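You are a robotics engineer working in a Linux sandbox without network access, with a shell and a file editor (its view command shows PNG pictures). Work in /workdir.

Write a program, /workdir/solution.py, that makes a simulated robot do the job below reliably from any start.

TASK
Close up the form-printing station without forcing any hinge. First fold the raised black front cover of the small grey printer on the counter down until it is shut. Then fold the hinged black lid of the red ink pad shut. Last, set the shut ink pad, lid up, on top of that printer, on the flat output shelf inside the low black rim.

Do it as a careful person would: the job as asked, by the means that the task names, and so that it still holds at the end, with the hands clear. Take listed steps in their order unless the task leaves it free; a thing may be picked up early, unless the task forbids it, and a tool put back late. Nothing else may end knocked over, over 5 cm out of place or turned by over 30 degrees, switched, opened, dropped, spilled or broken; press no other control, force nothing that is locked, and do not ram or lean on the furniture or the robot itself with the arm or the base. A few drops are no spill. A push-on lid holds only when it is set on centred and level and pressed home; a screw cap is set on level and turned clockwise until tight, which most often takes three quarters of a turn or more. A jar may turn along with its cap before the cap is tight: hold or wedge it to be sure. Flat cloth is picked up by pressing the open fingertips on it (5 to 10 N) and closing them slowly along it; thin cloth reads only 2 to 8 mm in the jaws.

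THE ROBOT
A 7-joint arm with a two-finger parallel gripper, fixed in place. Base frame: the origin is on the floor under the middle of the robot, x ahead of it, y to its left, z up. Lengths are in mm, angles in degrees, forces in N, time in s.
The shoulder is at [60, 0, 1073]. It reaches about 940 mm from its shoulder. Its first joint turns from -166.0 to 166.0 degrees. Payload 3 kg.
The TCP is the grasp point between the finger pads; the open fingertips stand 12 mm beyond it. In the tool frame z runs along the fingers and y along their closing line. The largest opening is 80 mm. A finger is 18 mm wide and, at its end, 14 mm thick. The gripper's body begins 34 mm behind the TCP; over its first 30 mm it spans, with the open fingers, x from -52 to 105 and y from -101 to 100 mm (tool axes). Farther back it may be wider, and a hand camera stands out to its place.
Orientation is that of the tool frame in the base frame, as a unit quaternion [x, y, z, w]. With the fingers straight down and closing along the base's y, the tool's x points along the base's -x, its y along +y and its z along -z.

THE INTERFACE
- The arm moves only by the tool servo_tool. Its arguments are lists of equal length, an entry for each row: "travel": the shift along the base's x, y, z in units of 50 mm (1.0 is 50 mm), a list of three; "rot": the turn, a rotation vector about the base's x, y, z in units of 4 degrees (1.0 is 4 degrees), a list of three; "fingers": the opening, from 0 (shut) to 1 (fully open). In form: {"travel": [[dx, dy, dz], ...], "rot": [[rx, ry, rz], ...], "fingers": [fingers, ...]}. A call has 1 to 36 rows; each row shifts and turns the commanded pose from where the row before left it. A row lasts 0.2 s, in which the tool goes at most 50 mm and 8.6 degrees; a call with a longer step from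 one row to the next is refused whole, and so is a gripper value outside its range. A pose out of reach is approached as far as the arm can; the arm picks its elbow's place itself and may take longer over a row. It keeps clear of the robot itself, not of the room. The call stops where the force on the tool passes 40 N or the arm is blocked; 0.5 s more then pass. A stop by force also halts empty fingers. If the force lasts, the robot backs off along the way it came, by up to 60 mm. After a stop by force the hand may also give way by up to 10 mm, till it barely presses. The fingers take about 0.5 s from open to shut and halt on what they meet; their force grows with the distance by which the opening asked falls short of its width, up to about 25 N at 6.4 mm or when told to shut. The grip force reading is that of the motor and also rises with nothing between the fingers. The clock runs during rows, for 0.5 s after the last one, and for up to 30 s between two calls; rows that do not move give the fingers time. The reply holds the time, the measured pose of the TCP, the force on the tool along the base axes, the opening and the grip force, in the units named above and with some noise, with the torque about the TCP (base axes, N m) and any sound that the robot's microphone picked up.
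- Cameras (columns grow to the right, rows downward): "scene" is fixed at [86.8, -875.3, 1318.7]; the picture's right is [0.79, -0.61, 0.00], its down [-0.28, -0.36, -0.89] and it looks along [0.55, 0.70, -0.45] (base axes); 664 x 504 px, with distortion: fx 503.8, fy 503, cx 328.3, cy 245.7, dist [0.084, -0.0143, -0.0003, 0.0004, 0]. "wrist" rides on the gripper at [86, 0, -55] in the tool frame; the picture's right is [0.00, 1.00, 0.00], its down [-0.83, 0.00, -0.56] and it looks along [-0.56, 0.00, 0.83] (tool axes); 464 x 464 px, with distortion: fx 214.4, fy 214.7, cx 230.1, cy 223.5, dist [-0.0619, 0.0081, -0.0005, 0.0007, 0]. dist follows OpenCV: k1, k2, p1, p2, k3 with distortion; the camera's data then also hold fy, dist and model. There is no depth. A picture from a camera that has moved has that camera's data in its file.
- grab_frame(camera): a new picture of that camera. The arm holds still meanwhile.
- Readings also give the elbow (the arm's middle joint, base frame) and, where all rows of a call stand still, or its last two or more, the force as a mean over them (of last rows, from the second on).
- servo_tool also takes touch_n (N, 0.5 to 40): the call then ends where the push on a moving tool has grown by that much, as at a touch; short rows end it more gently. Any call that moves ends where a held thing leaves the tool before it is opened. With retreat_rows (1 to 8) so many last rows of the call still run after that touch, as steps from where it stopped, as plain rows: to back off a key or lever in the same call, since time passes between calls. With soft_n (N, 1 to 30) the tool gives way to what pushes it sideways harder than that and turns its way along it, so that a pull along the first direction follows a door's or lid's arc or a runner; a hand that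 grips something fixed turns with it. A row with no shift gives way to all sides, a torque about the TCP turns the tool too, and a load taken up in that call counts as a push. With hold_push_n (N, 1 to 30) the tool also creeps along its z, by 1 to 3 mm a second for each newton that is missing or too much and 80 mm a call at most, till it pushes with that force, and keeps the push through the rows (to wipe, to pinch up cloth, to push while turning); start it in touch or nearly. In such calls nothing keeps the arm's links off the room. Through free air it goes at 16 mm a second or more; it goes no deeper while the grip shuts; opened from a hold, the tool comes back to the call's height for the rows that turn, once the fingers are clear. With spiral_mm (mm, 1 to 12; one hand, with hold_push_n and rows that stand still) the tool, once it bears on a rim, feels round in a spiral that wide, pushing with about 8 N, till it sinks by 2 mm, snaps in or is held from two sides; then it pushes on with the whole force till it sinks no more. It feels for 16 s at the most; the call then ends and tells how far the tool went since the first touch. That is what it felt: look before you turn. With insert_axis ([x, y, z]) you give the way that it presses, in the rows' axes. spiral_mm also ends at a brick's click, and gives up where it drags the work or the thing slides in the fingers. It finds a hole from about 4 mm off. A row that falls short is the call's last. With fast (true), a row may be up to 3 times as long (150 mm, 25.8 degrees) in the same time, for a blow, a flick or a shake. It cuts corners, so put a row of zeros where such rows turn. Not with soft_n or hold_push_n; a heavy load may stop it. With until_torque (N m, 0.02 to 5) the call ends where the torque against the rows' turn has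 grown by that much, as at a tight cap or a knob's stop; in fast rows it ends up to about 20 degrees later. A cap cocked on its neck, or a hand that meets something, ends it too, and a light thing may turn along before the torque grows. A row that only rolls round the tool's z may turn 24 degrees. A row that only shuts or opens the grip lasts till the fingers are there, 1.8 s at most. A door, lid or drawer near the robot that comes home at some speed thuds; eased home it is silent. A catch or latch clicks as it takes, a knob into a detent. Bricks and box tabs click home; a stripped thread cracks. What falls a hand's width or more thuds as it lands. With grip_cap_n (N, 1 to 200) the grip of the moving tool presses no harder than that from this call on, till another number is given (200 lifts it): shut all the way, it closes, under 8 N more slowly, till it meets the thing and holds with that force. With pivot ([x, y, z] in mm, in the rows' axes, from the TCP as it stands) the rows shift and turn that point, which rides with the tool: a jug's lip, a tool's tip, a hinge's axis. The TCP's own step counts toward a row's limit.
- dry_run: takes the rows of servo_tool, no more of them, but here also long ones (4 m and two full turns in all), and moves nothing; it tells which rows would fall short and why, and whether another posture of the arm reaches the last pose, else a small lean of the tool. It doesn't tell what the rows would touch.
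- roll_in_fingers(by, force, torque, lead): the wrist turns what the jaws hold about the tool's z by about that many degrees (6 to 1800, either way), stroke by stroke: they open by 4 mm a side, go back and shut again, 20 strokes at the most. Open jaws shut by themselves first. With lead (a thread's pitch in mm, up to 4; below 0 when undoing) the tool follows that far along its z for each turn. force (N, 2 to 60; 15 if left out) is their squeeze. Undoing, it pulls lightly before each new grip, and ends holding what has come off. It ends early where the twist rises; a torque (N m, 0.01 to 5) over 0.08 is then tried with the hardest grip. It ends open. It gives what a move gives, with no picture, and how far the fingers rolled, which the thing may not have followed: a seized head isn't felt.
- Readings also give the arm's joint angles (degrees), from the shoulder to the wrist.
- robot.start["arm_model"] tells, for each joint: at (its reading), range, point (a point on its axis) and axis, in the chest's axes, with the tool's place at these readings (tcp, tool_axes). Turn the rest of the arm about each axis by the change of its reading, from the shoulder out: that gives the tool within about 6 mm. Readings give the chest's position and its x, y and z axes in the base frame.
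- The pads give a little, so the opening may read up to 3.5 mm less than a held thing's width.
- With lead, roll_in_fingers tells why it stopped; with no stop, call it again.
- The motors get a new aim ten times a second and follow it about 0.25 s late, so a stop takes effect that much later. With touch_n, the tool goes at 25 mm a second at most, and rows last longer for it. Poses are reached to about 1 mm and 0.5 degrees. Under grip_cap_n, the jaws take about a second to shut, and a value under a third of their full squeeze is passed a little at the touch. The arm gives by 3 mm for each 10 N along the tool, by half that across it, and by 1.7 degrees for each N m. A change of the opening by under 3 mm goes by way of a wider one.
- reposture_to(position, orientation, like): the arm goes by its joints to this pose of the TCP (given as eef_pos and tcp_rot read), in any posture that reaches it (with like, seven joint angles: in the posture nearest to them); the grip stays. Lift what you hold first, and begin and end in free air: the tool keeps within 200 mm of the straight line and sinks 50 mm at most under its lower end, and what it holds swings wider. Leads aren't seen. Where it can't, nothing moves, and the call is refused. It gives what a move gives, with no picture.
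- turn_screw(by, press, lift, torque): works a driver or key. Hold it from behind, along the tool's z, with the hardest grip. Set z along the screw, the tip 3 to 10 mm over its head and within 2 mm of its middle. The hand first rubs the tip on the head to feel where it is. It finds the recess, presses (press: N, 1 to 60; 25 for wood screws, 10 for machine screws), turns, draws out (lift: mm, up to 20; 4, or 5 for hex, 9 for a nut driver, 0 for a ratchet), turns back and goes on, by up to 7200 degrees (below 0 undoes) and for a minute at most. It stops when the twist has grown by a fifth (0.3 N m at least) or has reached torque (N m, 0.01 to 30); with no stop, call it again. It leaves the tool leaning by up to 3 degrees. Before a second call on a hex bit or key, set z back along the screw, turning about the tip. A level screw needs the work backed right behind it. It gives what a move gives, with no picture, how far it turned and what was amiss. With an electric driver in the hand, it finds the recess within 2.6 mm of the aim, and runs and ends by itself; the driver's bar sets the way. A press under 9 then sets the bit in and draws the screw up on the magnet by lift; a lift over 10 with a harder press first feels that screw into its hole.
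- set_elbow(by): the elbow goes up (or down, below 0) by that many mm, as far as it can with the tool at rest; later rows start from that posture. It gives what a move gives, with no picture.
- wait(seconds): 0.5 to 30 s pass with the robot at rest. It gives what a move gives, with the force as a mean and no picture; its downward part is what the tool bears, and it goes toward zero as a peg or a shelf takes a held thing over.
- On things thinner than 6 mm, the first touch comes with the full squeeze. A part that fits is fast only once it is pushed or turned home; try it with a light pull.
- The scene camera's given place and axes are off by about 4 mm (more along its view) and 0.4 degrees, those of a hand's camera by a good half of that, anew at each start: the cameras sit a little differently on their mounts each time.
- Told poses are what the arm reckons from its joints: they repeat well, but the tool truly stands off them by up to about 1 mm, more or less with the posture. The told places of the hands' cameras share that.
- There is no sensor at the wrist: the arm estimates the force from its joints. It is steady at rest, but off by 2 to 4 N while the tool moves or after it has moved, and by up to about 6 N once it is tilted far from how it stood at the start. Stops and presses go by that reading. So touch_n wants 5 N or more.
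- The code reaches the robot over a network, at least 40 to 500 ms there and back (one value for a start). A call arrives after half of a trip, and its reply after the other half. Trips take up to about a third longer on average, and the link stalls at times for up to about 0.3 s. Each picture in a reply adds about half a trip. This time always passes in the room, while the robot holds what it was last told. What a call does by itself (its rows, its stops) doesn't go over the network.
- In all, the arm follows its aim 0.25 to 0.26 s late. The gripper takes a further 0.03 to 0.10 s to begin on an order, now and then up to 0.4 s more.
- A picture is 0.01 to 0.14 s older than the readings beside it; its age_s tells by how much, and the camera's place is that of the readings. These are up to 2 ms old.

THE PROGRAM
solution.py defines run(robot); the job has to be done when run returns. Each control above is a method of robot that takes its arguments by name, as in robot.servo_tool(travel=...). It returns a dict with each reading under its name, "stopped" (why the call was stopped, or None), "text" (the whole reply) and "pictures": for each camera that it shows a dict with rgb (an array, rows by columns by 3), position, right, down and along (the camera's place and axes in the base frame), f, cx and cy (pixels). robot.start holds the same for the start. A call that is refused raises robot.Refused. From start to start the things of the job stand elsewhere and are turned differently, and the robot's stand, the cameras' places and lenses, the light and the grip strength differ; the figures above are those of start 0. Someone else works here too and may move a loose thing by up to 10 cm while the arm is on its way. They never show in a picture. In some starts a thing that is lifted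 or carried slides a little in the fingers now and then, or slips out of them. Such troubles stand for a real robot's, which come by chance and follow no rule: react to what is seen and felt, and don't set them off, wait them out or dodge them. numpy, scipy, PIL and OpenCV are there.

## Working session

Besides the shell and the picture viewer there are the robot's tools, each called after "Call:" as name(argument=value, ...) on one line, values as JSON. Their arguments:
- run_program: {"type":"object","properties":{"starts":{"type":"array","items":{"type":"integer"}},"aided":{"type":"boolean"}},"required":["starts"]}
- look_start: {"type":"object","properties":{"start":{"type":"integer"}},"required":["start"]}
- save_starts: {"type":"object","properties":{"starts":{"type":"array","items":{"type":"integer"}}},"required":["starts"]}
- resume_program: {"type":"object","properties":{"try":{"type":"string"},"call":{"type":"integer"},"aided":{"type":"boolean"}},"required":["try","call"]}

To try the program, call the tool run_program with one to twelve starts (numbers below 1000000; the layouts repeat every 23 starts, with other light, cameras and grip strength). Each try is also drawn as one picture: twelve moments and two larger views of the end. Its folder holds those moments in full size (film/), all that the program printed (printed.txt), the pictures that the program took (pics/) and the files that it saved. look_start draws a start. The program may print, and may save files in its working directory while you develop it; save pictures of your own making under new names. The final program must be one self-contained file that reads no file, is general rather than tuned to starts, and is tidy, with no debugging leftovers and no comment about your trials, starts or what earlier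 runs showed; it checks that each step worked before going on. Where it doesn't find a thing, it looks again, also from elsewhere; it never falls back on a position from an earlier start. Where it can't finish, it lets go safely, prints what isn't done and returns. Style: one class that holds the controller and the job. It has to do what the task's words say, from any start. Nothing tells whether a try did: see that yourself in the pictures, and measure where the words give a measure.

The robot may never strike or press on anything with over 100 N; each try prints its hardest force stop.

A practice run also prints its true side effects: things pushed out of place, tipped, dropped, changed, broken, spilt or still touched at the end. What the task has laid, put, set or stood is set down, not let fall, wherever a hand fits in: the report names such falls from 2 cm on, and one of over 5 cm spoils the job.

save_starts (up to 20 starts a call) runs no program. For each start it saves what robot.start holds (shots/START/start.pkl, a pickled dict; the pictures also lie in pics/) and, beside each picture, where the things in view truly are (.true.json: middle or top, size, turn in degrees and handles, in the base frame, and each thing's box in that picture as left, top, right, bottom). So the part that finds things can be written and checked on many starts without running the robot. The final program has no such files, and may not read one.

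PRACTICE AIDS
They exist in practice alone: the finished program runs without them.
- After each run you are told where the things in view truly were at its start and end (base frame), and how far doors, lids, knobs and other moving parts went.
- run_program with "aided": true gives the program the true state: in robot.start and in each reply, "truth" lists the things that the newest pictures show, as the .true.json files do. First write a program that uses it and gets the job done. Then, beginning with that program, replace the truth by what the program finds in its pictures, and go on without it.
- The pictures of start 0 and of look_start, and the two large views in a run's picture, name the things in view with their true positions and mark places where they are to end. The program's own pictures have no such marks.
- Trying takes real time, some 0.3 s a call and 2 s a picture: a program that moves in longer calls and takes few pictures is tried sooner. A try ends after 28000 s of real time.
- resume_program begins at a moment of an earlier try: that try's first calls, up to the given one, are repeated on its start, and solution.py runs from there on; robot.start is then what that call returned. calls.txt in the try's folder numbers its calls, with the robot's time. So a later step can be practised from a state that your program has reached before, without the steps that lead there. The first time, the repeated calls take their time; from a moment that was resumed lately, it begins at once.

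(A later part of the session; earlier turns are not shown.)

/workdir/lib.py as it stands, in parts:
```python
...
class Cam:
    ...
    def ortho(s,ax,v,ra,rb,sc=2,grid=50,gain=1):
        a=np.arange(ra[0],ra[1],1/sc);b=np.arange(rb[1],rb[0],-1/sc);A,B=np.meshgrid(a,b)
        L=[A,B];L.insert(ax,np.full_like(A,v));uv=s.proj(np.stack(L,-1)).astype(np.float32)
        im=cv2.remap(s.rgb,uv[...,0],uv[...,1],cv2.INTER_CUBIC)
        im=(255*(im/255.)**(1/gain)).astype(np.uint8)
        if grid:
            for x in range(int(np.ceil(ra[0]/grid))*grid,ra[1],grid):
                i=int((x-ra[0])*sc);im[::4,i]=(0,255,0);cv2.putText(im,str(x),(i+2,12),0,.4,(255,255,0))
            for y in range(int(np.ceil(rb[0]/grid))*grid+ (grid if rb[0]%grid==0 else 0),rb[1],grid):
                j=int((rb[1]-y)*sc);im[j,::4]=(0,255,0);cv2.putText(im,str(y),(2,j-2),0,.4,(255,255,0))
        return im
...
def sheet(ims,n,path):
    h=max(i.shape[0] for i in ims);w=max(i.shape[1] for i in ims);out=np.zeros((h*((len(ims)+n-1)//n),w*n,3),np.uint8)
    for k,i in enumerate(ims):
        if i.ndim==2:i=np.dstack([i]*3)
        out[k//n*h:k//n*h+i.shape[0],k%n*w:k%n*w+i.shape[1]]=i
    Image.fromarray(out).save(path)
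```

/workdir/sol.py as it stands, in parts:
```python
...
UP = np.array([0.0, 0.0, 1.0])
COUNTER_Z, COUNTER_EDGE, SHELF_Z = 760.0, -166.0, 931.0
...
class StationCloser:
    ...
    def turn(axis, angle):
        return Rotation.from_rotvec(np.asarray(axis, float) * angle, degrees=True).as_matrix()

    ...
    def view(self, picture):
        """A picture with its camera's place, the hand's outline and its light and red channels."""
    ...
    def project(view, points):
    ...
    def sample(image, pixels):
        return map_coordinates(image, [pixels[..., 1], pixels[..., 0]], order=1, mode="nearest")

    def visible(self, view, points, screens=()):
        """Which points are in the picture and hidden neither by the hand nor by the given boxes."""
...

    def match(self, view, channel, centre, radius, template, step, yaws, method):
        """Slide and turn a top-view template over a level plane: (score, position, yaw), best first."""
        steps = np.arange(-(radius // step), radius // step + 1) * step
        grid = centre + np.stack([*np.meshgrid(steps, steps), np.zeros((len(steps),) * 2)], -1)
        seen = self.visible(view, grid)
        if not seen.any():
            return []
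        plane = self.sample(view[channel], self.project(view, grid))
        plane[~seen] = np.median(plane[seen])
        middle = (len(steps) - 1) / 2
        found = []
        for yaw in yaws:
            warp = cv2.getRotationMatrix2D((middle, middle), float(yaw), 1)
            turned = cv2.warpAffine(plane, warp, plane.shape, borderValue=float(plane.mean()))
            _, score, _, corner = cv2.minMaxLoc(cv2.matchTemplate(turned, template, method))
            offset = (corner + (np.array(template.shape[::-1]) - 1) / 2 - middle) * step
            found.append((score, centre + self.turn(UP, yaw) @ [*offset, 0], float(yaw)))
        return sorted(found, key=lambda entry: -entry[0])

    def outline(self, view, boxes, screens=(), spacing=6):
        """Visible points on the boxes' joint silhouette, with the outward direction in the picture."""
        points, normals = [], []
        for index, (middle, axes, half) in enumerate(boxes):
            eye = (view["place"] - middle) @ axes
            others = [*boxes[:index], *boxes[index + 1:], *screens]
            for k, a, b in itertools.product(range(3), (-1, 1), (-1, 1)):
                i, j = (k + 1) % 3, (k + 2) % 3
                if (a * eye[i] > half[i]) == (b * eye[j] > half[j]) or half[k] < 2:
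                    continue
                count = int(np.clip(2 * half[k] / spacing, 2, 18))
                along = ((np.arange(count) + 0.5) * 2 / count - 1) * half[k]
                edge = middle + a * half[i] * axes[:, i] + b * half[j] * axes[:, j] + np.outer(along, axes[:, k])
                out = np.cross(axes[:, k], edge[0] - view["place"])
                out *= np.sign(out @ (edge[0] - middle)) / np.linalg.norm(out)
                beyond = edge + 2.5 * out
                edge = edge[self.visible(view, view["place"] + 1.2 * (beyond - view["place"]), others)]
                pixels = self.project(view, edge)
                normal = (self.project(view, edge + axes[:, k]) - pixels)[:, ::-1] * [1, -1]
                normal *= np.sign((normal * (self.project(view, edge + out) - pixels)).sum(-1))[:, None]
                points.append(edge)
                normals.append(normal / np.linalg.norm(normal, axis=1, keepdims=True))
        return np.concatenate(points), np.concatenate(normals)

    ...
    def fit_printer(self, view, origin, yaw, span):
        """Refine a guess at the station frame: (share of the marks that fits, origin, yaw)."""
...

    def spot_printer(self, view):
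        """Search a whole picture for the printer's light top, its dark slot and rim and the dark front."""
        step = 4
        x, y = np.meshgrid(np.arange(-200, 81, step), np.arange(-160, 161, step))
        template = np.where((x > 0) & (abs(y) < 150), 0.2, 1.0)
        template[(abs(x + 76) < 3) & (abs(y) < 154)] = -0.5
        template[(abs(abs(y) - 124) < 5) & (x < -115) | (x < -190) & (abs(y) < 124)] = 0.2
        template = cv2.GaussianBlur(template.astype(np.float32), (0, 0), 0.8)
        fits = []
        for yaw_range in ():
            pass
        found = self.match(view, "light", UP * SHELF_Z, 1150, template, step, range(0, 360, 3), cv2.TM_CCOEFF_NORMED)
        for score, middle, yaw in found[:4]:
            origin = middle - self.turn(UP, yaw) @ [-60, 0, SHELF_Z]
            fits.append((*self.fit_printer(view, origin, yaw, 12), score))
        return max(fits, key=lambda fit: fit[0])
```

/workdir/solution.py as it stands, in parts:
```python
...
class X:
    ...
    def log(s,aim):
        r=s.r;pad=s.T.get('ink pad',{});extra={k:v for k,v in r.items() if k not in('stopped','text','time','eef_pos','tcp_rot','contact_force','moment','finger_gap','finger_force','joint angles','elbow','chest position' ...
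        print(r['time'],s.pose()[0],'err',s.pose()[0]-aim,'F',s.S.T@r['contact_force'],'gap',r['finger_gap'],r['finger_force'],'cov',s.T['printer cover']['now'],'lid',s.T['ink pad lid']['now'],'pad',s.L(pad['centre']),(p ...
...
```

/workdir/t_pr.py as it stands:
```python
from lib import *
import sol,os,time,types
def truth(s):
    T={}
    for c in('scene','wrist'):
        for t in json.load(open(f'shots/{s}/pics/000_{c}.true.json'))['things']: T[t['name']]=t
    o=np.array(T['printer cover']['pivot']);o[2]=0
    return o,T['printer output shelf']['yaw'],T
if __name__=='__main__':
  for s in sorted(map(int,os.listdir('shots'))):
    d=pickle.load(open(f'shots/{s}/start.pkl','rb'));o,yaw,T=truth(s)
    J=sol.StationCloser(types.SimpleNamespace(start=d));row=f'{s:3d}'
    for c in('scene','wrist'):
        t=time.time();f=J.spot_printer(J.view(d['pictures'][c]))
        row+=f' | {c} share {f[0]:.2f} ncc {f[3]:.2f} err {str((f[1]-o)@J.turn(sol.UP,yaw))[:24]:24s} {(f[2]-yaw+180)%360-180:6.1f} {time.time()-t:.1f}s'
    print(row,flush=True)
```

```bash
cd /workdir; python3 - <<'E'
import re
s=open('sol.py').read()
a=s.index('    def match(');b=s.index('    def outline(')
s=s[:a]+'''    def scan(self, view, channel, centre, radius, step, yaws, rate):
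        """Rate every place and heading on a level plane, seen from above: (score, place, yaw), best first."""
        steps = np.arange(-(radius // step), radius // step + 1) * step
        grid = centre + np.stack([*np.meshgrid(steps, steps), np.zeros((len(steps),) * 2)], -1)
        seen = self.visible(view, grid)
        if not seen.any():
            return []
        plane = self.sample(view[channel], self.project(view, grid))
        plane[~seen] = np.median(plane[seen])
        middle = (len(steps) - 1) / 2
        found = []
        for yaw in yaws:
            warp = cv2.getRotationMatrix2D((middle, middle), float(yaw), 1)
            turned = cv2.warpAffine(plane, warp, plane.shape, borderMode=cv2.BORDER_REPLICATE)
            _, score, _, (column, row) = cv2.minMaxLoc(rate(turned))
            found.append((score, centre + self.turn(UP, yaw) @ [column - middle, row - middle, 0] * step, float(yaw)))
        return sorted(found, key=lambda entry: -entry[0])

'''+s[b:]
a=s.index('    def spot_printer(')
s=s[:a]+'''    def spot_printer(self, view):
        """Search a whole picture for the long dark slot in a plain light top, with the dark front beside it."""
        def rate(plane):
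            groove = np.minimum(np.roll(plane, 2, 1), np.roll(plane, -2, 1)) - plane
            slot = cv2.blur(cv2.dilate(groove, np.ones((1, 3))).clip(0, 0.2), (1, 77)) / 0.2
            shade = cv2.blur(plane, (11, 61))
            front = (np.roll(shade, -9, 1) - np.roll(shade, -30, 1)).clip(0, 0.5) / 0.5
            rough = cv2.blur(abs(plane - np.roll(plane, 1, 1)).clip(0, 0.2), (5, 51)) / 0.2
            return slot * front - np.roll(rough, 6, 1) - np.roll(rough, -6, 1)

        fits = []
        for score, slot, yaw in self.scan(view, "light", UP * SHELF_Z, 1100, 4, range(0, 360, 3), rate)[:3]:
            for along in (-40, 0, 40):
                fits.append((*self.fit_printer(view, slot - self.turn(UP, yaw) @ [-75, along, SHELF_Z], yaw, 20), score))
        return max(fits, key=lambda fit: fit[0])
'''
open('sol.py','w').write(s)
E
python3 t_pr.py | cut -c1-170;  python3 - <<'E'
from lib import *
out,S,o=pickle.load(open('runs/004_start0/views.pkl','rb'))
C=[Cam(g['pictures']['wrist'],S,o) for g in out]
sheet([C[i].ortho(2,931,(-230,-40),(-170,170),3,grid=20,gain=1.2) for i in (2,3,4)],3,'v/a.png')
E
```

```text
  0 | scene share 0.32 ncc 0.76 err [-152.6    8.1    0. ]   -179.6 1.7s | wrist share 0.85 ncc 0.92 err [ 2.6 -4.2  0. ]            0.1 2.2s
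  1 | scene share 0.81 ncc 0.73 err [-27.3  12.4   0. ]         0.5 2.0s | wrist share 0.89 ncc 0.94 err [1.9 3.2 0. ]              -0.2 1.7s
  2 | scene share 0.33 ncc 0.63 err [-140.6   -2.     0. ]    179.6 2.0s | wrist share 0.23 ncc 0.29 err [-519.6 -400.7    0. ]     82.1 1.9s
  3 | scene share 0.33 ncc 0.18 err [-22.1 -60.5   0. ]        -0.6 1.6s | wrist share 0.75 ncc 0.51 err [ -7.4 -31.7   0. ]         0.1 1.0s
  4 | scene share 0.99 ncc 0.92 err [-3.4 -1.5  0. ]           -0.0 1.3s | wrist share 0.11 ncc 0.10 err [ 818.7 -215.3    0. ]     57.3 1.1s
  5 | scene share 0.75 ncc 0.46 err [  7.5 -15.5   0. ]         0.5 1.2s | wrist share 0.62 ncc 0.14 err [-0.9  7.9  0. ]            2.4 1.1s
  6 | scene share 0.83 ncc 0.75 err [-28.1   2.4   0. ]         0.5 1.3s | wrist share 0.52 ncc 0.65 err [ -2.9 -60.3   0. ]         0.0 1.2s
  7 | scene share 0.84 ncc 0.57 err [21.3 -7.9  0. ]            0.2 1.2s | wrist share 0.70 ncc 0.91 err [-2.7 -6.8  0. ]           -0.1 1.3s
  8 | scene share 0.43 ncc 0.29 err [-13.2 -55.6   0. ]        -0.8 1.3s | wrist share 0.50 ncc 0.39 err [ -2.8 -50.    0. ]         2.3 1.1s
  9 | scene share 0.82 ncc 0.78 err [ 16.7 -16.    0. ]         1.1 1.3s | wrist share 1.00 ncc 0.91 err [ -3.7 -13.1   0. ]         0.2 1.0s
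 10 | scene share 0.36 ncc 0.25 err [-15.7 -52.9   0. ]         0.6 1.3s | wrist share 0.85 ncc 0.92 err [-1.5 -4.9  0. ]            0.1 1.2s
 11 | scene share 0.95 ncc 0.90 err [-18.2   6.7   0. ]         1.2 1.3s | wrist share 1.00 ncc 0.90 err [ 3.7 -7.7  0. ]           -0.3 1.1s
 12 | scene share 0.73 ncc 0.88 err [ 20.5 -12.9   0. ]         0.1 1.3s | wrist share 0.98 ncc 0.53 err [ 12.4 -16.1   0. ]        -0.1 1.1s
 13 | scene share 0.76 ncc 0.68 err [-28.5  22.3   0. ]         0.9 1.2s | wrist share 0.80 ncc 0.22 err [-2.8 -9.5  0. ]            0.2 1.2s
 14 | scene share 0.28 ncc 0.20 err [38.6 72.6  0. ]          -76.5 1.3s | wrist share 0.23 ncc 0.12 err [ 696.2 -320.     0. ]   -179.9 1.1s
 15 | scene share 0.29 ncc 0.26 err [ 449.1 -229.1    0. ]      1.5 1.3s | wrist share 0.09 ncc 0.08 err [ 793.  -224.7    0. ]     60.8 1.1s
 16 | scene share 0.72 ncc 0.22 err [4.3 2.  0. ]              -0.6 1.3s | wrist share 0.83 ncc 0.90 err [ 0.3 -2.1  0. ]           -0.3 1.3s
 17 | scene share 0.69 ncc 0.79 err [-16.8 -23.1  -0. ]         0.5 1.3s | wrist share 0.22 ncc 0.39 err [-692.5 -396.7    0. ]     89.9 1.5s
 18 | scene share 0.86 ncc 0.83 err [7.4 3.  0. ]               1.8 1.3s | wrist share 1.00 ncc 0.93 err [ 2.3 -6.2  0. ]           -0.3 1.1s
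 19 | scene share 0.83 ncc 0.40 err [  3.9 -11.2   0. ]        -0.6 1.3s | wrist share 0.35 ncc 0.16 err [ -91.5 -200.6    0. ]    -88.7 1.2s
 20 | scene share 0.79 ncc 0.42 err [-33.5  19.3   0. ]        -1.5 1.3s | wrist share 0.41 ncc 0.09 err [ 808.4 -423.2    0. ]     89.6 1.2s
 21 | scene share 0.92 ncc 0.85 err [ 7.7 -2.5 -0. ]            1.4 1.4s | wrist share 0.97 ncc 0.93 err [1.5 0.  0. ]              -0.3 1.1s
 22 | scene share 0.67 ncc 0.65 err [21.4 -4.9  0. ]            0.6 1.4s | wrist share 0.86 ncc 0.89 err [ 1.  -5.9  0. ]            0.2 1.3s
 23 | scene share 0.17 ncc 0.25 err [ 955.  -259.9    0. ]    113.1 1.3s | wrist share 0.12 ncc 0.16 err [ 180.8 -186.2    0. ]     76.4 1.2s
 24 | scene share 0.45 ncc 0.30 err [  7.3 -64.8  -0. ]        -4.4 1.3s | wrist share 0.95 ncc 0.90 err [ 5.3 -2.9  0. ]            0.0 1.2s
 25 | scene share 0.87 ncc 0.91 err [13.2 -6.5  0. ]            0.7 1.3s | wrist share 0.32 ncc 0.29 err [-745.8 -397.1    0. ]     89.3 1.1s
 46 | scene share 0.35 ncc 0.90 err [-133.4    0.7    0. ]    179.4 1.3s | wrist share 0.99 ncc 0.75 err [ 1.1 -1.1  0. ]            0.2 1.2s
 47 | scene share 0.60 ncc 0.85 err [ 35.1 -22.7   0. ]        -0.4 1.3s | wrist share 0.85 ncc 0.27 err [ 0.3 -1.1  0. ]            0.2 1.1s
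```

View /workdir/v/a.png

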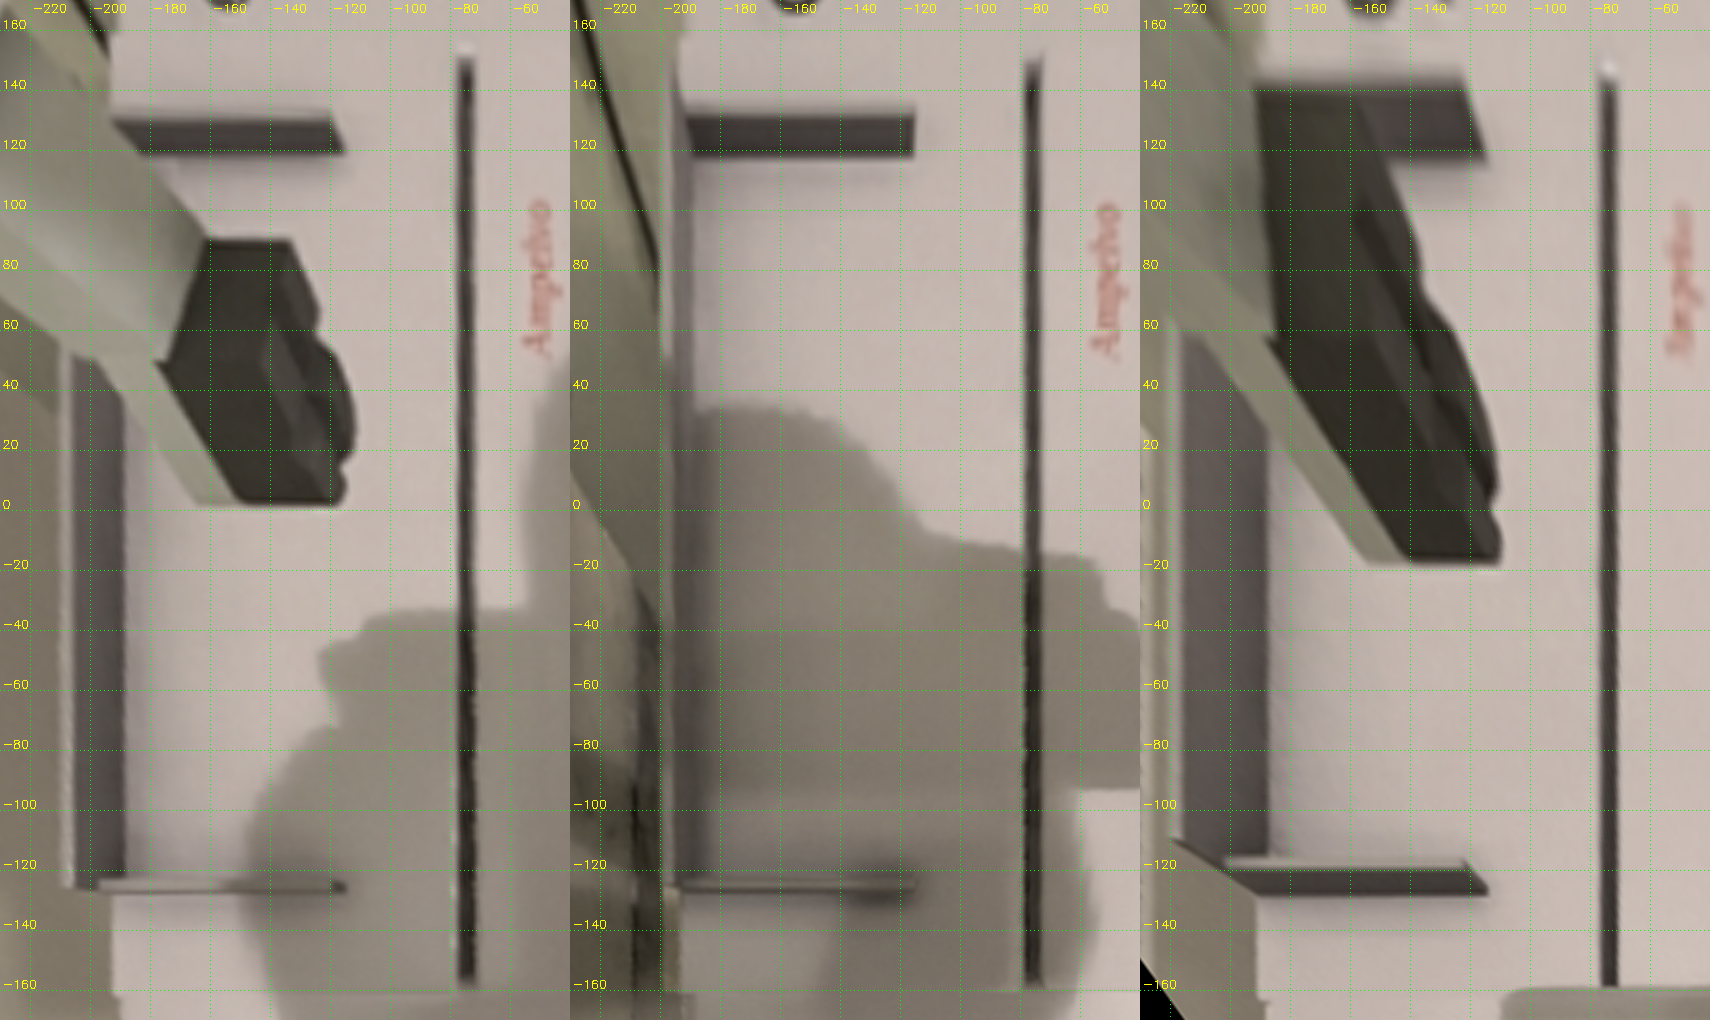

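```bash
cd /workdir; cat > sol.py <<'E'
"""Close up the form-printing station: shut the printer's cover, shut the ink pad, shelve the pad.

Lengths are in mm and angles in degrees. Once the printer has been found, all geometry is in the
station frame: its origin is on the floor under the middle of the cover's hinge, x points out of
the printer's front, y away from the counter's edge and z up. A pose is (position, rotation matrix),
a box is (middle, rotation matrix, half sizes) and a path is a list of poses, one for each row.
"""
import itertools

import cv2
import numpy as np
from scipy.ndimage import map_coordinates
from scipy.spatial.transform import Rotation

X, Y, UP = np.eye(3)
COUNTER_Z, SHELF_Z = 760.0, 931.0
SHELF_LOW, SHELF_HIGH = np.array([-190, -118]), np.array([-82, 118])
FREE_COUNTER = np.array([222.0, -85.0, COUNTER_Z])
PAD_HALF = np.array([55.0, 36.0, 8.3])
FELT_HALF = np.array([51.0, 32.0, 0.2])
OPEN = 80.0

# Boxes are listed by two opposite corners.
# Dark marks on the printer's top: the paper slot and the rim's faces that look toward the robot.
MARKS = [((-77.5, -155, 930.8), (-72.5, 155, 931)), ((-191, -125, 931), (-115, -124.8, 942)),
         ((-191, 121, 931), (-115, 121.2, 942)), ((-189.7, -121, 931), (-189.5, 121, 953))]
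# What the fingertips may work on: the counter and the printer's body.
SURFACES = [((-260, -168, 700), (1500, 260, 760)), ((-196, -178, 760), (-8, 200, 931))]
# What nothing may touch: the printer's tray, cheek and rim, the paper stack and its top sheets,
# the dishes with their food, the copier and the wall.
OBSTACLES = [((0, -150, 783), (121, 175, 820)), ((0, -179, 760), (84, -151, 832)),
             ((-195, -125, 931), (-190, 125, 954)), ((-195, -125, 931), (-115, -121, 943)),
             ((133, 3, 760), (416, 240, 1055)), ((120, -26, 980), (280, 240, 1030)),
             ((311, -115, 760), (440, 10, 788)), ((322, -150, 760), (440, 10, 792)),
             ((340, -220, 760), (440, 10, 800)), ((331, -115, 760), (440, 10, 813)),
             ((346, -185, 760), (1500, 260, 815)), ((-950, -480, 0), (-295, 260, 1035)),
             ((-1000, 245, 0), (1500, 300, 2000))]
# The hand in the tool frame: body, upper body, connectors, side box, camera stalk and camera.
HAND = [((-23, -101, -62), (23, 101, -34)), ((-31, -102, -108), (31, 102, -62)),
        ((-36, -95, -150), (36, 95, -108)), ((-52, -21, -90), (-25, 21, -45)),
        ((31, -5, -97), (78, 5, -68)), ((76, -14, -81), (108, 14, -47))]
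CAMERA = np.array([86.0, 0.0, -54.0])
# One finger in the tool frame, with y counted outward from its pad: tip, middle and root.
FINGER = [((-8.5, 0, -10), (8.5, 13.5, 12)), ((-9.5, 2, -22), (9.5, 21, -10)),
          ((-11, 8, -34), (11, 27, -22))]
WRIST_BACK, WRIST_ASIDE, WRIST_REACH = 207.0, 88.0, 700.0


class StationCloser:
    def __init__(self, robot):
        self.robot = robot
        self.reading = robot.start
        self.origin, self.axes = np.zeros(3), np.eye(3)
        self.camera_shift = 0.0
        self.gap = OPEN
        self.surfaces, self.obstacles = [], []
        self.cover_angle = None
        self.pad = None
        self.held = None
        self.hand_points = self.skin([self.box(*corners) for corners in HAND], 15)

    # ------------------------------------------------------------------ geometry

    @staticmethod
    def turn(axis, angle):
        return Rotation.from_rotvec(np.multiply.outer(angle, axis), degrees=True).as_matrix()

    @staticmethod
    def box(low, high):
        low, high = np.array(low, float), np.array(high, float)
        return (low + high) / 2, np.eye(3), (high - low) / 2

    @staticmethod
    def placed(boxes, position, rotation):
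        return [(position + rotation @ middle, rotation @ axes, half) for middle, axes, half in boxes]

    @staticmethod
    def skin(boxes, spacing):
        """Points spread over the boxes' faces."""
        points = []
        for middle, axes, half in boxes:
            grid = np.array(list(itertools.product(*[np.linspace(-1, 1, int(2 * h / spacing) + 2) for h in half])))
            points.append(middle + (grid[(abs(grid) == 1).any(1)] * half) @ axes.T)
        return np.concatenate(points)

    @staticmethod
    def distance(points, boxes):
        """Signed distance from each point to the nearest box."""
        nearest = np.full(points.shape[:-1], 1000, np.float32)
        flat = points.reshape(-1, 3).T.astype(np.float32)
        for middle, axes, half in boxes:
            beyond = abs(np.float32(axes.T) @ flat - np.float32(middle @ axes)[:, None]) - np.float32(half)[:, None]
            signed = np.sqrt((np.maximum(beyond, 0) ** 2).sum(0)) + np.minimum(beyond.max(0), 0)
            nearest = np.minimum(nearest, signed.reshape(nearest.shape))
        return nearest

    def tool(self, spin, lean=(0, 0)):
        """Fingers down with the camera toward `spin`; the wrist leans by `lean` toward x and y."""
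        return self.turn([-lean[1], lean[0], 0], 1) @ self.turn(UP, spin) @ np.diag([1.0, -1.0, -1.0])

    def finger_boxes(self, gap):
        boxes = [self.box(*corners) for corners in FINGER]
        return [((middle + Y * gap / 2) * [1, side, 1], axes, half)
                for middle, axes, half in boxes for side in (-1, 1)]

    def cover(self):
        """A flap: its hinge, its axes when shut (outward, along the hinge, off its face) and its panel."""
        return dict(hinge=921 * UP, axes=self.turn(Y, 62.4), panel=self.box((3, -149, -1), (104, 149, 3)))

    def lid(self, pad):
        axes = self.turn(UP, pad["yaw"])
        return dict(hinge=pad["foot"] + axes @ [0, 37, 8], axes=axes @ self.turn(UP, -90),
                    panel=self.box((1, -55, 3), (73, 55, 8.6)))

    def flap_box(self, flap, angle):
        return self.placed([flap["panel"]], flap["hinge"], flap["axes"] @ self.turn(-Y, angle))[0]

    def pad_boxes(self, pad):
        axes = self.turn(UP, pad["yaw"])
        if pad["angle"] == 0:
            return [(pad["foot"] + UP * PAD_HALF[2], axes, PAD_HALF)]
        return [(pad["foot"] + UP * 5.5, axes, np.array([*PAD_HALF[:2], 5.5])),
                self.flap_box(self.lid(pad), pad["angle"])]

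    def movables(self):
        """The cover and the ink pad, as they were last known to stand."""
        boxes = [] if self.cover_angle is None else [self.flap_box(self.cover(), self.cover_angle)]
        return boxes + (self.pad_boxes(self.pad) if self.pad else [])

    # ------------------------------------------------------------------ planning

    def clearance(self, poses, gap, movables, touching=False, held=()):
        """Room around the hand at each pose; `touching` lets the fingers meet what they work on."""
        positions = np.array([pose[0] for pose in poses])[:, None]
        rotations = np.array([pose[1].T for pose in poses])
        fingers = positions + self.skin([*self.finger_boxes(gap), *held], 24) @ rotations
        wrist = positions + np.outer([-150, -200, -245], UP) @ rotations
        everything = self.obstacles + self.surfaces + movables
        return np.min([self.distance(positions + self.hand_points @ rotations, everything).min(1),
                       self.distance(wrist, everything).min(1) - 46,
                       self.distance(fingers, self.obstacles if touching else everything).min(1)], 0)

    def arm(self, joints):
        """The tool's pose, and each joint's point and axis, at these joint angles."""
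        model = self.robot.start["arm_model"]
        rotation = self.axes.T @ np.transpose(self.robot.start["chest axes"])
        shift = self.axes.T @ (np.array(self.robot.start["chest position"]) - self.origin)
        turns = Rotation.from_rotvec(np.array(model["axis"]) * (joints - model["at"])[:, None], degrees=True)
        points, axes = [], []
        for point, axis, turn in zip(model["point"], model["axis"], turns.as_matrix()):
            points.append(shift + rotation @ point)
            axes.append(rotation @ axis)
            rotation = rotation @ turn
            shift = points[-1] - rotation @ point
        return shift + rotation @ model["tcp"], rotation @ np.transpose(model["tool_axes"]), np.array(points), np.array(axes)

    def rehearse(self, joints, path, check_room=True):
        """The joint angles after following a path, or None where the arm can't or would brush something."""
        low, high = np.transpose(self.robot.start["arm_model"]["range"])
        links = []
        for position, rotation in path:
            for _ in range(2):
                tcp, frame, points, axes = self.arm(joints)
                jacobian = np.vstack([np.cross(axes, tcp - points).T / 300, axes.T])
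                error = np.r_[(position - tcp) / 300, Rotation.from_matrix(rotation @ frame.T).as_rotvec()]
                step = jacobian.T @ np.linalg.solve(jacobian @ jacobian.T + 1e-4 * np.eye(6), error)
                joints = joints + np.degrees(step)
            stretched = np.linalg.norm(points[4] - points[0]) > WRIST_REACH + 10
            if stretched or abs(error).max() > 0.03 or (joints < low + 5).any() or (joints > high - 5).any():
                return None
            links.append([*np.linspace(points[4], points[3], 5), points[4] + 25 * axes[5], points[4] - 25 * axes[5]])
        if check_room and self.distance(np.array(links), self.obstacles + self.surfaces).min() < 68:
            return None
        return joints

    def stretch(self, pose):
        """About how far the wrist must be from the shoulder to hold this pose."""
        shoulder = self.arm(self.joints())[2][0]
        span = pose[1].T @ (pose[0] - WRIST_BACK * pose[1][:, 2] - shoulder)
        return np.hypot(np.hypot(*span[:2]) - WRIST_ASIDE, span[2])

    def line(self, start, goal, step, long_way=False):
        """Rows of at most `step` from one pose to another; the tool may roll the long way round."""
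        change = start[1].T @ goal[1]
        swing = np.cross(UP, change[:, 2])
        swing *= np.degrees(np.arccos(np.clip(change[2, 2], -1, 1))) / max(np.linalg.norm(swing), 1e-9)
        rest = self.turn(swing, -1) @ change
        roll = np.degrees(np.arctan2(rest[1, 0], rest[0, 0]))
        roll -= np.copysign(360, roll) * long_way
        rows = max(np.linalg.norm(goal[0] - start[0]) / step, np.linalg.norm([*swing, roll]) / min(7, step / 2))
        shares = np.linspace(0, 1, int(rows) + 2)[1:]
        return list(zip(start[0] + np.outer(shares, goal[0] - start[0]),
                        start[1] @ self.turn(swing, shares) @ self.turn(UP, roll * shares)))

    def chain(self, poses, step):
        return [pose for start, goal in zip(poses, poses[1:]) for pose in self.line(start, goal, step)]

    def route(self, joints, start, goal, gap, held=()):
        """The shortest clear way between two poses: (path, joint angles at its end), or None."""
        step = 20 if held else 30
        for long_way in (False, True):
            if self.rehearse(joints, self.line(start, goal, step, long_way), False) is not None:
                break
        else:
            return None
        detours = [(np.inf, 0), *itertools.product((-70, -100, -130, -170, -220), (0, 900, 950, 1000, 1050, 1110))]
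        ways = {tuple((p[0], min(p[1], edge), max(p[2], height)) for p in (start[0], goal[0])) for edge, height in detours}
        movables = [] if held else self.movables()
        if held:
            movables = [self.flap_box(self.cover(), self.cover_angle)]
        for way in sorted(ways, key=lambda way: np.linalg.norm(np.diff([start[0], *way, goal[0]], axis=0), axis=1).sum()):
            out, over = (np.array(way[0]), start[1]), (np.array(way[1]), goal[1])
            path = [*self.line(start, out, step), out, *self.line(out, over, step, long_way), over,
                    *self.line(over, goal, 0.7 * step)]
            room = self.clearance([start, *path], gap, movables, held=held)
            near = [room[end] + 0.15 * np.linalg.norm([pose[0] - tip[0] for pose in path], axis=1)
                    for end, tip in ((0, start), (-1, goal))]
            if (room[1:] >= np.minimum(np.minimum(*near), 20) - 1.5).all():
                after = self.rehearse(joints, path)
                if after is not None:
                    return path, after
        return None

    def first_workable(self, options, gap):
        """The first option whose poses the arm can get to and go through, with the way there."""
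        for option in itertools.islice(options, 40):
            poses = option["poses"]
            way = self.route(self.joints(), self.pose(), poses[0], gap)
            if way and self.rehearse(way[1], self.chain([poses[0], *poses], 25)) is not None:
                return dict(option, way=way[0])
        return None

    @staticmethod
    def backed(pose, length):
        return pose[0] - length * pose[1][:, 2], pose[1]

    def roll_cost(self, rotation):
        return 0.5 * (1 - rotation[:, 0] @ self.pose()[1][:, 0])

    # ------------------------------------------------------------------ moving

    def pose(self):
        return (self.axes.T @ (np.array(self.reading["eef_pos"]) - self.origin),
                self.axes.T @ Rotation.from_quat(self.reading["tcp_rot"]).as_matrix())

    def joints(self):
        return np.array(self.reading["joint angles"])

    def follow(self, path, rest=1, **options):
        """Move along a path and settle; tells why the robot stopped early, if it did."""
        poses = [self.pose(), *path, *path[-1:] * rest]
        travel = np.diff([pose[0] for pose in poses], axis=0) @ self.axes.T / 50
        turns = Rotation.from_matrix([b[1] @ a[1].T for a, b in zip(poses, poses[1:])])
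        rot = turns.as_rotvec(degrees=True) @ self.axes.T / 4
        for rows in np.array_split(np.arange(len(travel)), -(-len(travel) // 36)):
            self.reading = self.robot.servo_tool(travel=travel[rows].tolist(), rot=rot[rows].tolist(),
                                                 fingers=[self.gap / OPEN] * len(rows), **options)
            if self.reading["stopped"]:
                return self.reading["stopped"]
        return None

    def move(self, goal, step, **options):
        return self.follow(self.line(self.pose(), goal, step), **options)

    def shift(self, offset, step, **options):
        position, rotation = self.pose()
        return self.move((position + offset, rotation), step, **options)

    def set_gap(self, gap):
        if gap != self.gap:
            self.gap = gap
            self.follow([self.pose()], rest=3)

    # ------------------------------------------------------------------ pictures

    def view(self, picture):
        """A picture with its camera's place, the hand in front of it, and its light and red channels."""
        rgb = cv2.GaussianBlur(picture["rgb"].astype(np.float32), (0, 0), 0.6)
        position, rotation = self.pose()
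        hand = [*self.finger_boxes(self.reading["finger_gap"]), self.box(*HAND[0])]
        hand = [(middle, axes, half + 2) for middle, axes, half in hand]
        return dict(picture, hand=self.placed(hand, position, rotation),
                    place=self.axes.T @ (picture["position"] - self.origin) + rotation[:, 1] * self.camera_shift,
                    axes=np.array([picture["right"], picture["down"], picture["along"]]) @ self.axes,
                    light=np.log(rgb[..., 1] + 40),
                    red=2 * np.clip(rgb[..., 0] - 1.4 * rgb[..., 1:].max(-1), 0, None) / (rgb[..., 0] + 30))

    def snap(self):
        return self.view(self.robot.grab_frame(camera="wrist")["pictures"]["wrist"])

    def look(self, target, eye, spins=range(0, 360, 30)):
        """Bring the wrist camera to `eye` and take a picture of `target`; None if it can't get there."""
        ray = (target - eye) / np.linalg.norm(target - eye)
        lean = -ray[:2] / max(np.hypot(*ray[:2]), 1e-9) * np.degrees(np.arccos(-ray[2]))
        rotations = sorted((self.tool(spin, lean) @ self.turn(Y, 18) for spin in spins), key=self.roll_cost)
        poses = [(eye - rotation @ CAMERA, rotation) for rotation in rotations]
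        room = self.clearance(poses, self.gap, self.movables())
        plan = self.first_workable((dict(poses=[pose]) for pose, free in zip(poses, room) if free > 18), self.gap)
        if not plan or self.follow(plan["way"], rest=2):
            return None
        return self.snap()

    @staticmethod
    def project(view, points):
        seen = (points - view["place"]) @ view["axes"].T
        x, y = np.moveaxis(seen[..., :2] / np.maximum(seen[..., 2:], 1e-3), -1, 0).clip(-2, 2)
        k1, k2, p1, p2, k3 = view["dist"]
        r = x * x + y * y
        scale = 1 + r * (k1 + r * (k2 + r * k3))
        return np.stack([view["cx"] + view["f"] * (x * scale + 2 * p1 * x * y + p2 * (r + 2 * x * x)),
                         view["cy"] + view["fy"] * (y * scale + 2 * p2 * x * y + p1 * (r + 2 * y * y))], -1)

    @staticmethod
    def sample(image, pixels):
        return map_coordinates(image, [pixels[..., 1], pixels[..., 0]], order=1, mode="nearest")

    def visible(self, view, points, screens=()):
        """Which points are in the picture and hidden neither by the hand nor by the given boxes."""
        pixels = self.project(view, points)
        seen = ((pixels > 2) & (pixels < np.array(view["light"].shape[::-1]) - 3)).all(-1)
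        for middle, axes, half in [*view["hand"], *screens]:
            eye, ray = (view["place"] - middle) @ axes, (points - view["place"]) @ axes + 1e-9
            ends = np.stack([(-half - eye) / ray, (half - eye) / ray])
            enters, leaves = ends.min(0).max(-1), ends.max(0).min(-1)
            seen &= (enters > leaves) | (leaves < 0) | (enters > 1)
        return seen

    def scan(self, view, channel, centre, radius, step, yaws, rate):
        """Rate every place and heading on a level plane, seen from above: (score, place, yaw), best first."""
        steps = np.arange(-(radius // step), radius // step + 1) * step
        grid = centre + np.stack([*np.meshgrid(steps, steps), np.zeros((len(steps),) * 2)], -1)
        seen = self.visible(view, grid)
        if not seen.any():
            return []
        plane = self.sample(view[channel], self.project(view, grid))
        plane[~seen] = np.median(plane[seen])
        middle = (len(steps) - 1) / 2
        found = []
        for yaw in yaws:
            warp = cv2.getRotationMatrix2D((middle, middle), float(yaw), 1)
            turned = cv2.warpAffine(plane, warp, plane.shape, borderMode=cv2.BORDER_REPLICATE)
            _, score, _, (column, row) = cv2.minMaxLoc(rate(turned))
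            found.append((score, centre + self.turn(UP, yaw) @ [column - middle, row - middle, 0] * step, float(yaw)))
        return sorted(found, key=lambda entry: -entry[0])

    def outline(self, view, boxes, screens=()):
        """Visible points on the boxes' joint silhouette, and the outward direction of each in the picture."""
        points, normals = [np.zeros((0, 3))], [np.zeros((0, 2))]
        for index, (middle, axes, half) in enumerate(boxes):
            eye = (view["place"] - middle) @ axes
            others = [*boxes[:index], *boxes[index + 1:], *screens]
            for k, a, b in itertools.product(range(3), (-1, 1), (-1, 1)):
                i, j = (k + 1) % 3, (k + 2) % 3
                if (a * eye[i] > half[i]) == (b * eye[j] > half[j]) or half[k] < 2:
                    continue
                count = int(np.clip(half[k] / 3, 2, 18))
                along = ((np.arange(count) + 0.5) * 2 / count - 1) * half[k]
                edge = middle + a * half[i] * axes[:, i] + b * half[j] * axes[:, j] + np.outer(along, axes[:, k])
                out = np.cross(axes[:, k], edge[0] - view["place"])
                out *= np.sign(out @ (edge[0] - middle)) / np.linalg.norm(out)
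                edge = edge[self.visible(view, view["place"] + 1.2 * (edge + 2.5 * out - view["place"]), others)]
                pixels = self.project(view, edge)
                normal = (self.project(view, edge + axes[:, k]) - pixels)[:, ::-1] * [1, -1]
                normal *= np.sign((normal * (self.project(view, edge + out) - pixels)).sum(-1))[:, None]
                points.append(edge)
                normals.append(normal / (np.linalg.norm(normal, axis=1, keepdims=True) + 1e-9))
        return np.concatenate(points), np.concatenate(normals)

    def contrast(self, view, channel, points, normals, reach):
        """How much darker, or redder, the picture is just inside an outline than just outside it."""
        pixels = self.project(view, points)
        outside, inside = (self.sample(view[channel], pixels + side * reach * normals) for side in (1, -1))
        return outside - inside if channel == "light" else inside - outside

    def align(self, view, outlines, pivot, span, turn_span, plane=np.eye(3)):
        """Shift and turn outlines in a plane onto the picture's edges: (shift, turn, share that fits)."""
        if sum(len(points) for _, points, _ in outlines) < 12:
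            return np.zeros(3), 0.0, 0.0
        moves = np.array(list(itertools.product(np.linspace(-1, 1, 7), repeat=3))) * [span, span, turn_span]
        pixel = np.linalg.norm(pivot - view["place"]) / view["f"]
        best = np.zeros(3)
        for scale in (1, 0.5, 0.25, 0.1, 0.04):
            trials = best + moves * scale
            turns = self.turn(-plane[:, 2], trials[:, 2])
            pivots = pivot + (trials[:, :2] @ plane[:, :2].T)[:, None]
            reach = max(1.3, 0.3 * span * scale / pixel)
            steps = np.hstack([self.contrast(view, channel, (points - pivot) @ turns + pivots, normals, reach)
                               for channel, points, normals in outlines])
            index = np.tanh(steps / 0.5).sum(1).argmax()
            best = trials[index]
        return plane[:, :2] @ best[:2], best[2], float((steps[index] > 0.1).mean())

    # ------------------------------------------------------------------ finding things

    def calibrate_camera(self, view):
        """The shut fingers' dark pads mark the hand's middle: correct the camera's place sideways by them."""
        position, rotation = self.pose()
        across = np.arange(-18, 18.01, 0.1)
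        points = np.stack(np.broadcast_arrays(9, across, np.arange(-4, 7)[:, None]), -1)
        slope = np.gradient(self.sample(view["light"], self.project(view, position + points @ rotation.T)).mean(0))
        rising, falling = slope.clip(0), (-slope).clip(0)
        middles = np.arange(120, len(across) - 120)
        likeness = [rising[i + 30:i + 110] @ falling[i - 30:i - 110:-1] for i in middles]
        self.camera_shift -= across[middles[np.argmax(likeness)]]

    def fit_printer(self, view, origin, yaw, span):
        """Refine a guess at the station frame: (share of the marks that fits, origin, yaw)."""
        middle = np.array([-100, 0, SHELF_Z])
        for span in (span, 5):
            marks = self.placed([self.box(*corners) for corners in MARKS], origin, self.turn(UP, yaw))
            pivot = origin + self.turn(UP, yaw) @ middle
            shift, turn, share = self.align(view, [("light", *self.outline(view, marks))], pivot, span, span / 4)
            yaw += turn
            origin = pivot + shift - self.turn(UP, yaw) @ middle
        return share, origin, yaw

    def spot_printer(self, view, centre, radius):
        """Search for the long dark slot in a plain light top, with the dark front beside it."""
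        def rate(plane):
            groove = np.minimum(np.roll(plane, 2, 1), np.roll(plane, -2, 1)) - plane
            slot = cv2.blur(cv2.dilate(groove, np.ones((1, 3))).clip(0, 0.2), (1, 77)) / 0.2
            shade = cv2.blur(plane, (11, 61))
            front = (np.roll(shade, -9, 1) - np.roll(shade, -30, 1)).clip(0, 0.5) / 0.5
            rough = cv2.blur(abs(plane - np.roll(plane, 1, 1)).clip(0, 0.2), (5, 51)) / 0.2
            return slot * front - np.roll(rough, 6, 1) - np.roll(rough, -6, 1)

        base = -self.axes.T @ self.origin
        slots = [(slot, yaw) for _, slot, yaw in self.scan(view, "light", centre, radius, 4, range(0, 360, 3), rate)
                 if (slot - base) @ self.turn(UP, yaw)[:, 1] > 300]
        fits = [self.fit_printer(view, slot - self.turn(UP, yaw) @ [-75, along, SHELF_Z], yaw, 20)
                for slot, yaw in slots[:3] for along in (-60, -30, 0, 30, 60)]
        return max(fits, key=lambda fit: fit[0], default=(0, None, None))

    def set_frame(self, origin, yaw):
        """Take a pose given in the present frame as the station frame."""
        self.origin, self.axes = self.origin + self.axes @ origin, self.axes @ self.turn(UP, yaw)
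        cover = self.cover()
        front = self.placed([self.box((-8, -179, -60), (100, 200, -1))], cover["hinge"], cover["axes"])
        self.surfaces = [self.box(*corners) for corners in SURFACES] + front
        self.obstacles = [self.box(*corners) for corners in OBSTACLES]

    def overviews(self):
        """The start's pictures, then pictures from high up, outward from where the scene camera looks."""
        scene = self.robot.start["pictures"]["scene"]
        yield from [self.view(self.robot.start["pictures"][name]) for name in ("wrist", "scene")]
        aim = scene["position"] + scene["along"] * (850 - scene["position"][2]) / scene["along"][2]
        for aside in (0, 40, -40, 80, -80):
            heading = np.degrees(np.arctan2(aim[1], aim[0])) + aside
            out = self.turn(UP, heading) @ X
            view = self.look(750 * out + 850 * UP, 450 * out + 1280 * UP, [heading + 180])
            if view:
                yield view

    def find_station(self):
        for overview in self.overviews():
            share, origin, yaw = self.spot_printer(overview, SHELF_Z * UP, 1100)
            if share < 0.6:
                continue
            self.set_frame(origin, yaw)
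            self.set_gap(0)
            for eye in ([-20, -200, 1180], [-70, -260, 1170]):
                view = self.look(np.array([-20, -70, SHELF_Z]), np.array(eye, float), [-90])
                if not view:
                    continue
                self.calibrate_camera(view)
                share, origin, yaw = self.spot_printer(self.view(view), SHELF_Z * UP, 360)
                if share > 0.75 and np.linalg.norm(origin) < 120:
                    self.set_frame(origin, yaw)
                    return
            self.origin, self.axes = np.zeros(3), np.eye(3)
            self.surfaces, self.obstacles = [], []
        raise RuntimeError("the printer wasn't found")

    def flap_angle(self, view, flap, angles, others=()):
        """The angle at which a flap's dark outline stands out most."""
        def strength(angle):
            outline = self.outline(view, [self.flap_box(flap, angle)], others)
            return np.tanh(self.contrast(view, "light", *outline, 1.8) / 0.3).sum()

        return float(max(angles, key=strength))

    def fit_pad(self, view, pad, span):
        """Refine a guess at the ink pad's place; `share` tells how much of its outline the picture shows."""
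        for span in (span, 3):
            boxes = self.pad_boxes(pad)
            outlines = [("light", *self.outline(view, boxes))]
            if pad["angle"] > 0:
                felt = (pad["foot"] + 10.5 * UP, boxes[0][1], FELT_HALF)
                outlines.append(("red", *self.outline(view, [felt], boxes[1:])))
            shift, turn, share = self.align(view, outlines, pad["foot"], span, 0.8 * span)
            pad = dict(pad, foot=pad["foot"] + shift, yaw=pad["yaw"] + turn, share=share)
        return pad

    def spot_pad(self, view, around):
        """Search a level surface for the open pad's red felt, or else for the shut pad's dark box."""
        def red(plane):
            return cv2.blur(plane, (51, 31))

        def dark(plane):
            inside, wider = cv2.blur(plane, (53, 35)), cv2.blur(plane, (65, 47))
            spread = np.sqrt(abs(cv2.blur(plane * plane, (49, 31)) - cv2.blur(plane, (49, 31)) ** 2))
            return wider - inside - 0.3 * spread

        fits = []
        for score, middle, yaw in self.scan(view, "red", around + 11 * UP, 160, 2, range(0, 180, 4), red)[:1]:
            for side in (0, 180) if score > 0.08 else ():
                pad = dict(foot=middle - 11 * UP, yaw=yaw + side)
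                for angles, span in ((range(20, 176, 5), 12), (range(20, 176, 5), 5), (None, 3)):
                    angles = angles or pad["angle"] + np.arange(-4, 5)
                    pad["angle"] = self.flap_angle(view, self.lid(pad), angles, self.pad_boxes(dict(pad, angle=90))[:1])
                    pad = self.fit_pad(view, pad, span)
                fits.append(pad)
        if not fits:
            for _, middle, yaw in self.scan(view, "light", around + 14 * UP, 160, 2, range(0, 180, 4), dark)[:4]:
                fits.append(self.fit_pad(view, dict(foot=middle - 14 * UP, yaw=yaw, angle=0), 10))
        return max(fits, key=lambda pad: pad["share"], default=None)

    def find_pad(self, around=FREE_COUNTER):
        """Look at the ink pad from above, and from other sides until its outline is plain."""
        for eye in ([0, -65, 240], [-50, -130, 210], [70, -120, 210], [0, -90, 330]):
            view = self.look(around, around + eye)
            pad = view and self.spot_pad(view, around)
            if pad and pad["share"] > 0.6:
                self.pad = pad
                return pad
        return None

    def pad_stayed(self, tolerance):
        """Look once more from close by, in case the pad was moved while the arm came."""
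        pad = self.fit_pad(self.snap(), self.pad, 8)
        moved = np.linalg.norm(pad["foot"] - self.pad["foot"]) + abs(pad["yaw"] - self.pad["yaw"])
        return pad if pad["share"] > 0.5 and moved < tolerance else None

    # ------------------------------------------------------------------ folding a flap

    def fingertip_on(self, flap, angle, radius, offset, rotations):
        """Poses at which the shut fingers rest on a flap's outer face, their tip this far from the hinge."""
        axes = flap["axes"] @ self.turn(-Y, angle)
        length, _, face = flap["panel"][0] + flap["panel"][2]
        frames = np.transpose(rotations, (0, 2, 1)) @ axes
        tips = 8 * frames[:, 2]
        points = self.skin(self.finger_boxes(0), 6) @ frames
        on_flap = points[..., 0] - tips[:, :1] + radius < length + 2
        depth = np.where(on_flap, -points[..., 2], -np.inf).max(1)
        local = np.column_stack([radius - tips[:, 0], offset - tips[:, 1], face + depth])
        return list(zip(flap["hinge"] + local @ axes.T, rotations))

    def fold_options(self, flap, angles, radii, offsets, others):
        """Ways to push a flap through `angles` with the shut fingertips, the roomiest and plainest first."""
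        leans = np.array([(0, 0)] + [size * self.turn(UP, toward)[:2, 0] for size in (12, 24, 36)
                                     for toward in range(0, 360, 45)])
        spins = np.arange(0, 360, 15)
        rotations = np.array([self.tool(spin, lean) for spin in spins for lean in leans])
        ranked = []
        for offset, dislike in offsets:
            worth, choice = [], []
            for end in (0, -1):
                poses = self.fingertip_on(flap, angles[end], radii[end], offset, rotations)
                room = self.clearance(poses, 0, [*others, self.flap_box(flap, angles[end])], touching=True)
                pushing = -rotations[:, :, 2] @ (flap["axes"] @ self.turn(-Y, angles[end]))[:, 2]
                value = np.minimum(room, 16) - 20 * np.clip(0.75 - pushing, 0, None) * (end == -1)
                value = value.reshape(len(spins), -1) - 0.12 * np.hypot(*leans.T)
                worth.append(value.max(1))
                choice.append(leans[value.argmax(1)])
            ranked += [(min(a, b) + 0.3 * max(a, b) - dislike - self.roll_cost(self.tool(spin)), offset, spin, first, last)
                       for spin, a, b, first, last in zip(spins, *worth, *choice)]
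        for _, offset, spin, first, last in sorted(ranked, key=lambda entry: -entry[0]):
            poses, room = [], []
            for angle, radius, lean in zip(angles, radii, np.linspace(first, last, len(angles))):
                poses += self.fingertip_on(flap, angle, radius, offset, self.tool(spin, lean)[None])
                room += [*self.clearance(poses[-1:], 0, [*others, self.flap_box(flap, angle)], touching=True)]
            hover = self.backed(poses[0], 45)
            room += [*self.clearance(self.line(hover, poses[0], 15) + [hover], 0, others, touching=True)]
            if min(room) > 4:
                yield dict(poses=[hover, *poses], room=min(room), how=(offset, spin, first, last))

    def fold(self, flap, plan, slack):
        """Push the flap along its arc and ease it home; true if it stopped where a shut flap does."""
        hover, *arc, shut = plan["poses"]
        off_face = flap["axes"][:, 2]
        near = (shut[0] + 5 * off_face, shut[1])
        if self.move(arc[0], 5, touch_n=8):
            self.move(hover, 15)
            return False
        home = False
        if not self.follow(self.chain([*arc, near], 5), touch_n=9):
            touched = self.move((shut[0] - 7 * off_face, shut[1]), 0.7, rest=0, touch_n=5)
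            home = bool(touched) and (self.pose()[0] - shut[0]) @ off_face < slack
        self.shift(25 * off_face - 25 * self.pose()[1][:, 2], 12)
        return home

    def shut_cover(self):
        cover = self.cover()
        self.set_gap(0)
        angles = np.linspace(115, 0, 13)
        for _ in range(3):
            self.cover_angle = 100
            options = self.fold_options(cover, angles, [75] * len(angles), [(-110, 0)], [])
            plan = self.first_workable(options, 0)
            if plan and not self.follow(plan["way"]) and self.fold(cover, plan, 4):
                self.cover_angle = 0
                return
        raise RuntimeError("the printer's cover wouldn't shut")

    def shut_lid(self):
        self.set_gap(0)
        for _ in range(5):
            pad = self.find_pad()
            if not pad:
                raise RuntimeError("the ink pad wasn't found")
            lid = self.lid(pad)
            angles = np.linspace(pad["angle"] + 9, 0, 13)
            radii = np.interp(angles, [0, 45, 105], [54, 52, 63])
            others = [self.flap_box(self.cover(), self.cover_angle)]
            plan = self.first_workable(self.fold_options(lid, angles, radii, [(0, 0), (-25, 5), (25, 5)], others), 0)
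            if not plan:
                raise RuntimeError("there is no room to reach behind the ink pad's lid")
            if not self.follow(plan["way"], rest=2) and self.pad_stayed(7) and self.fold(lid, plan, 2):
                self.pad = dict(pad, angle=0)
                return
        raise RuntimeError("the ink pad's lid wouldn't shut")

    # ------------------------------------------------------------------ shelving the pad

    def grips(self):
        """Grips across the pad's width, in its own frame, each with a place on the shelf that it can reach."""
        grips = []
        for side, tilt, along in itertools.product((0, 180), range(-30, 31, 5), (-20, 0, 20)):
            rotation = self.tool(side) @ self.turn(Y, tilt)
            position = np.array([along, 0, 1.5 + 12 * abs(rotation[2, 2]) + 8.5 * abs(rotation[2, 0])])
            for y, yaw in itertools.product((0, -25, -48), (90, -90)):
                spot = (np.array([-129, y, SHELF_Z]), self.turn(UP, yaw))
                pose = (spot[0] + spot[1] @ position, spot[1] @ rotation)
                if self.stretch(pose) < WRIST_REACH and self.clearance([pose], OPEN, [], touching=True)[0] > 2:
                    dislike = 0.1 * abs(tilt) + 0.12 * abs(along) + 0.05 * abs(y)
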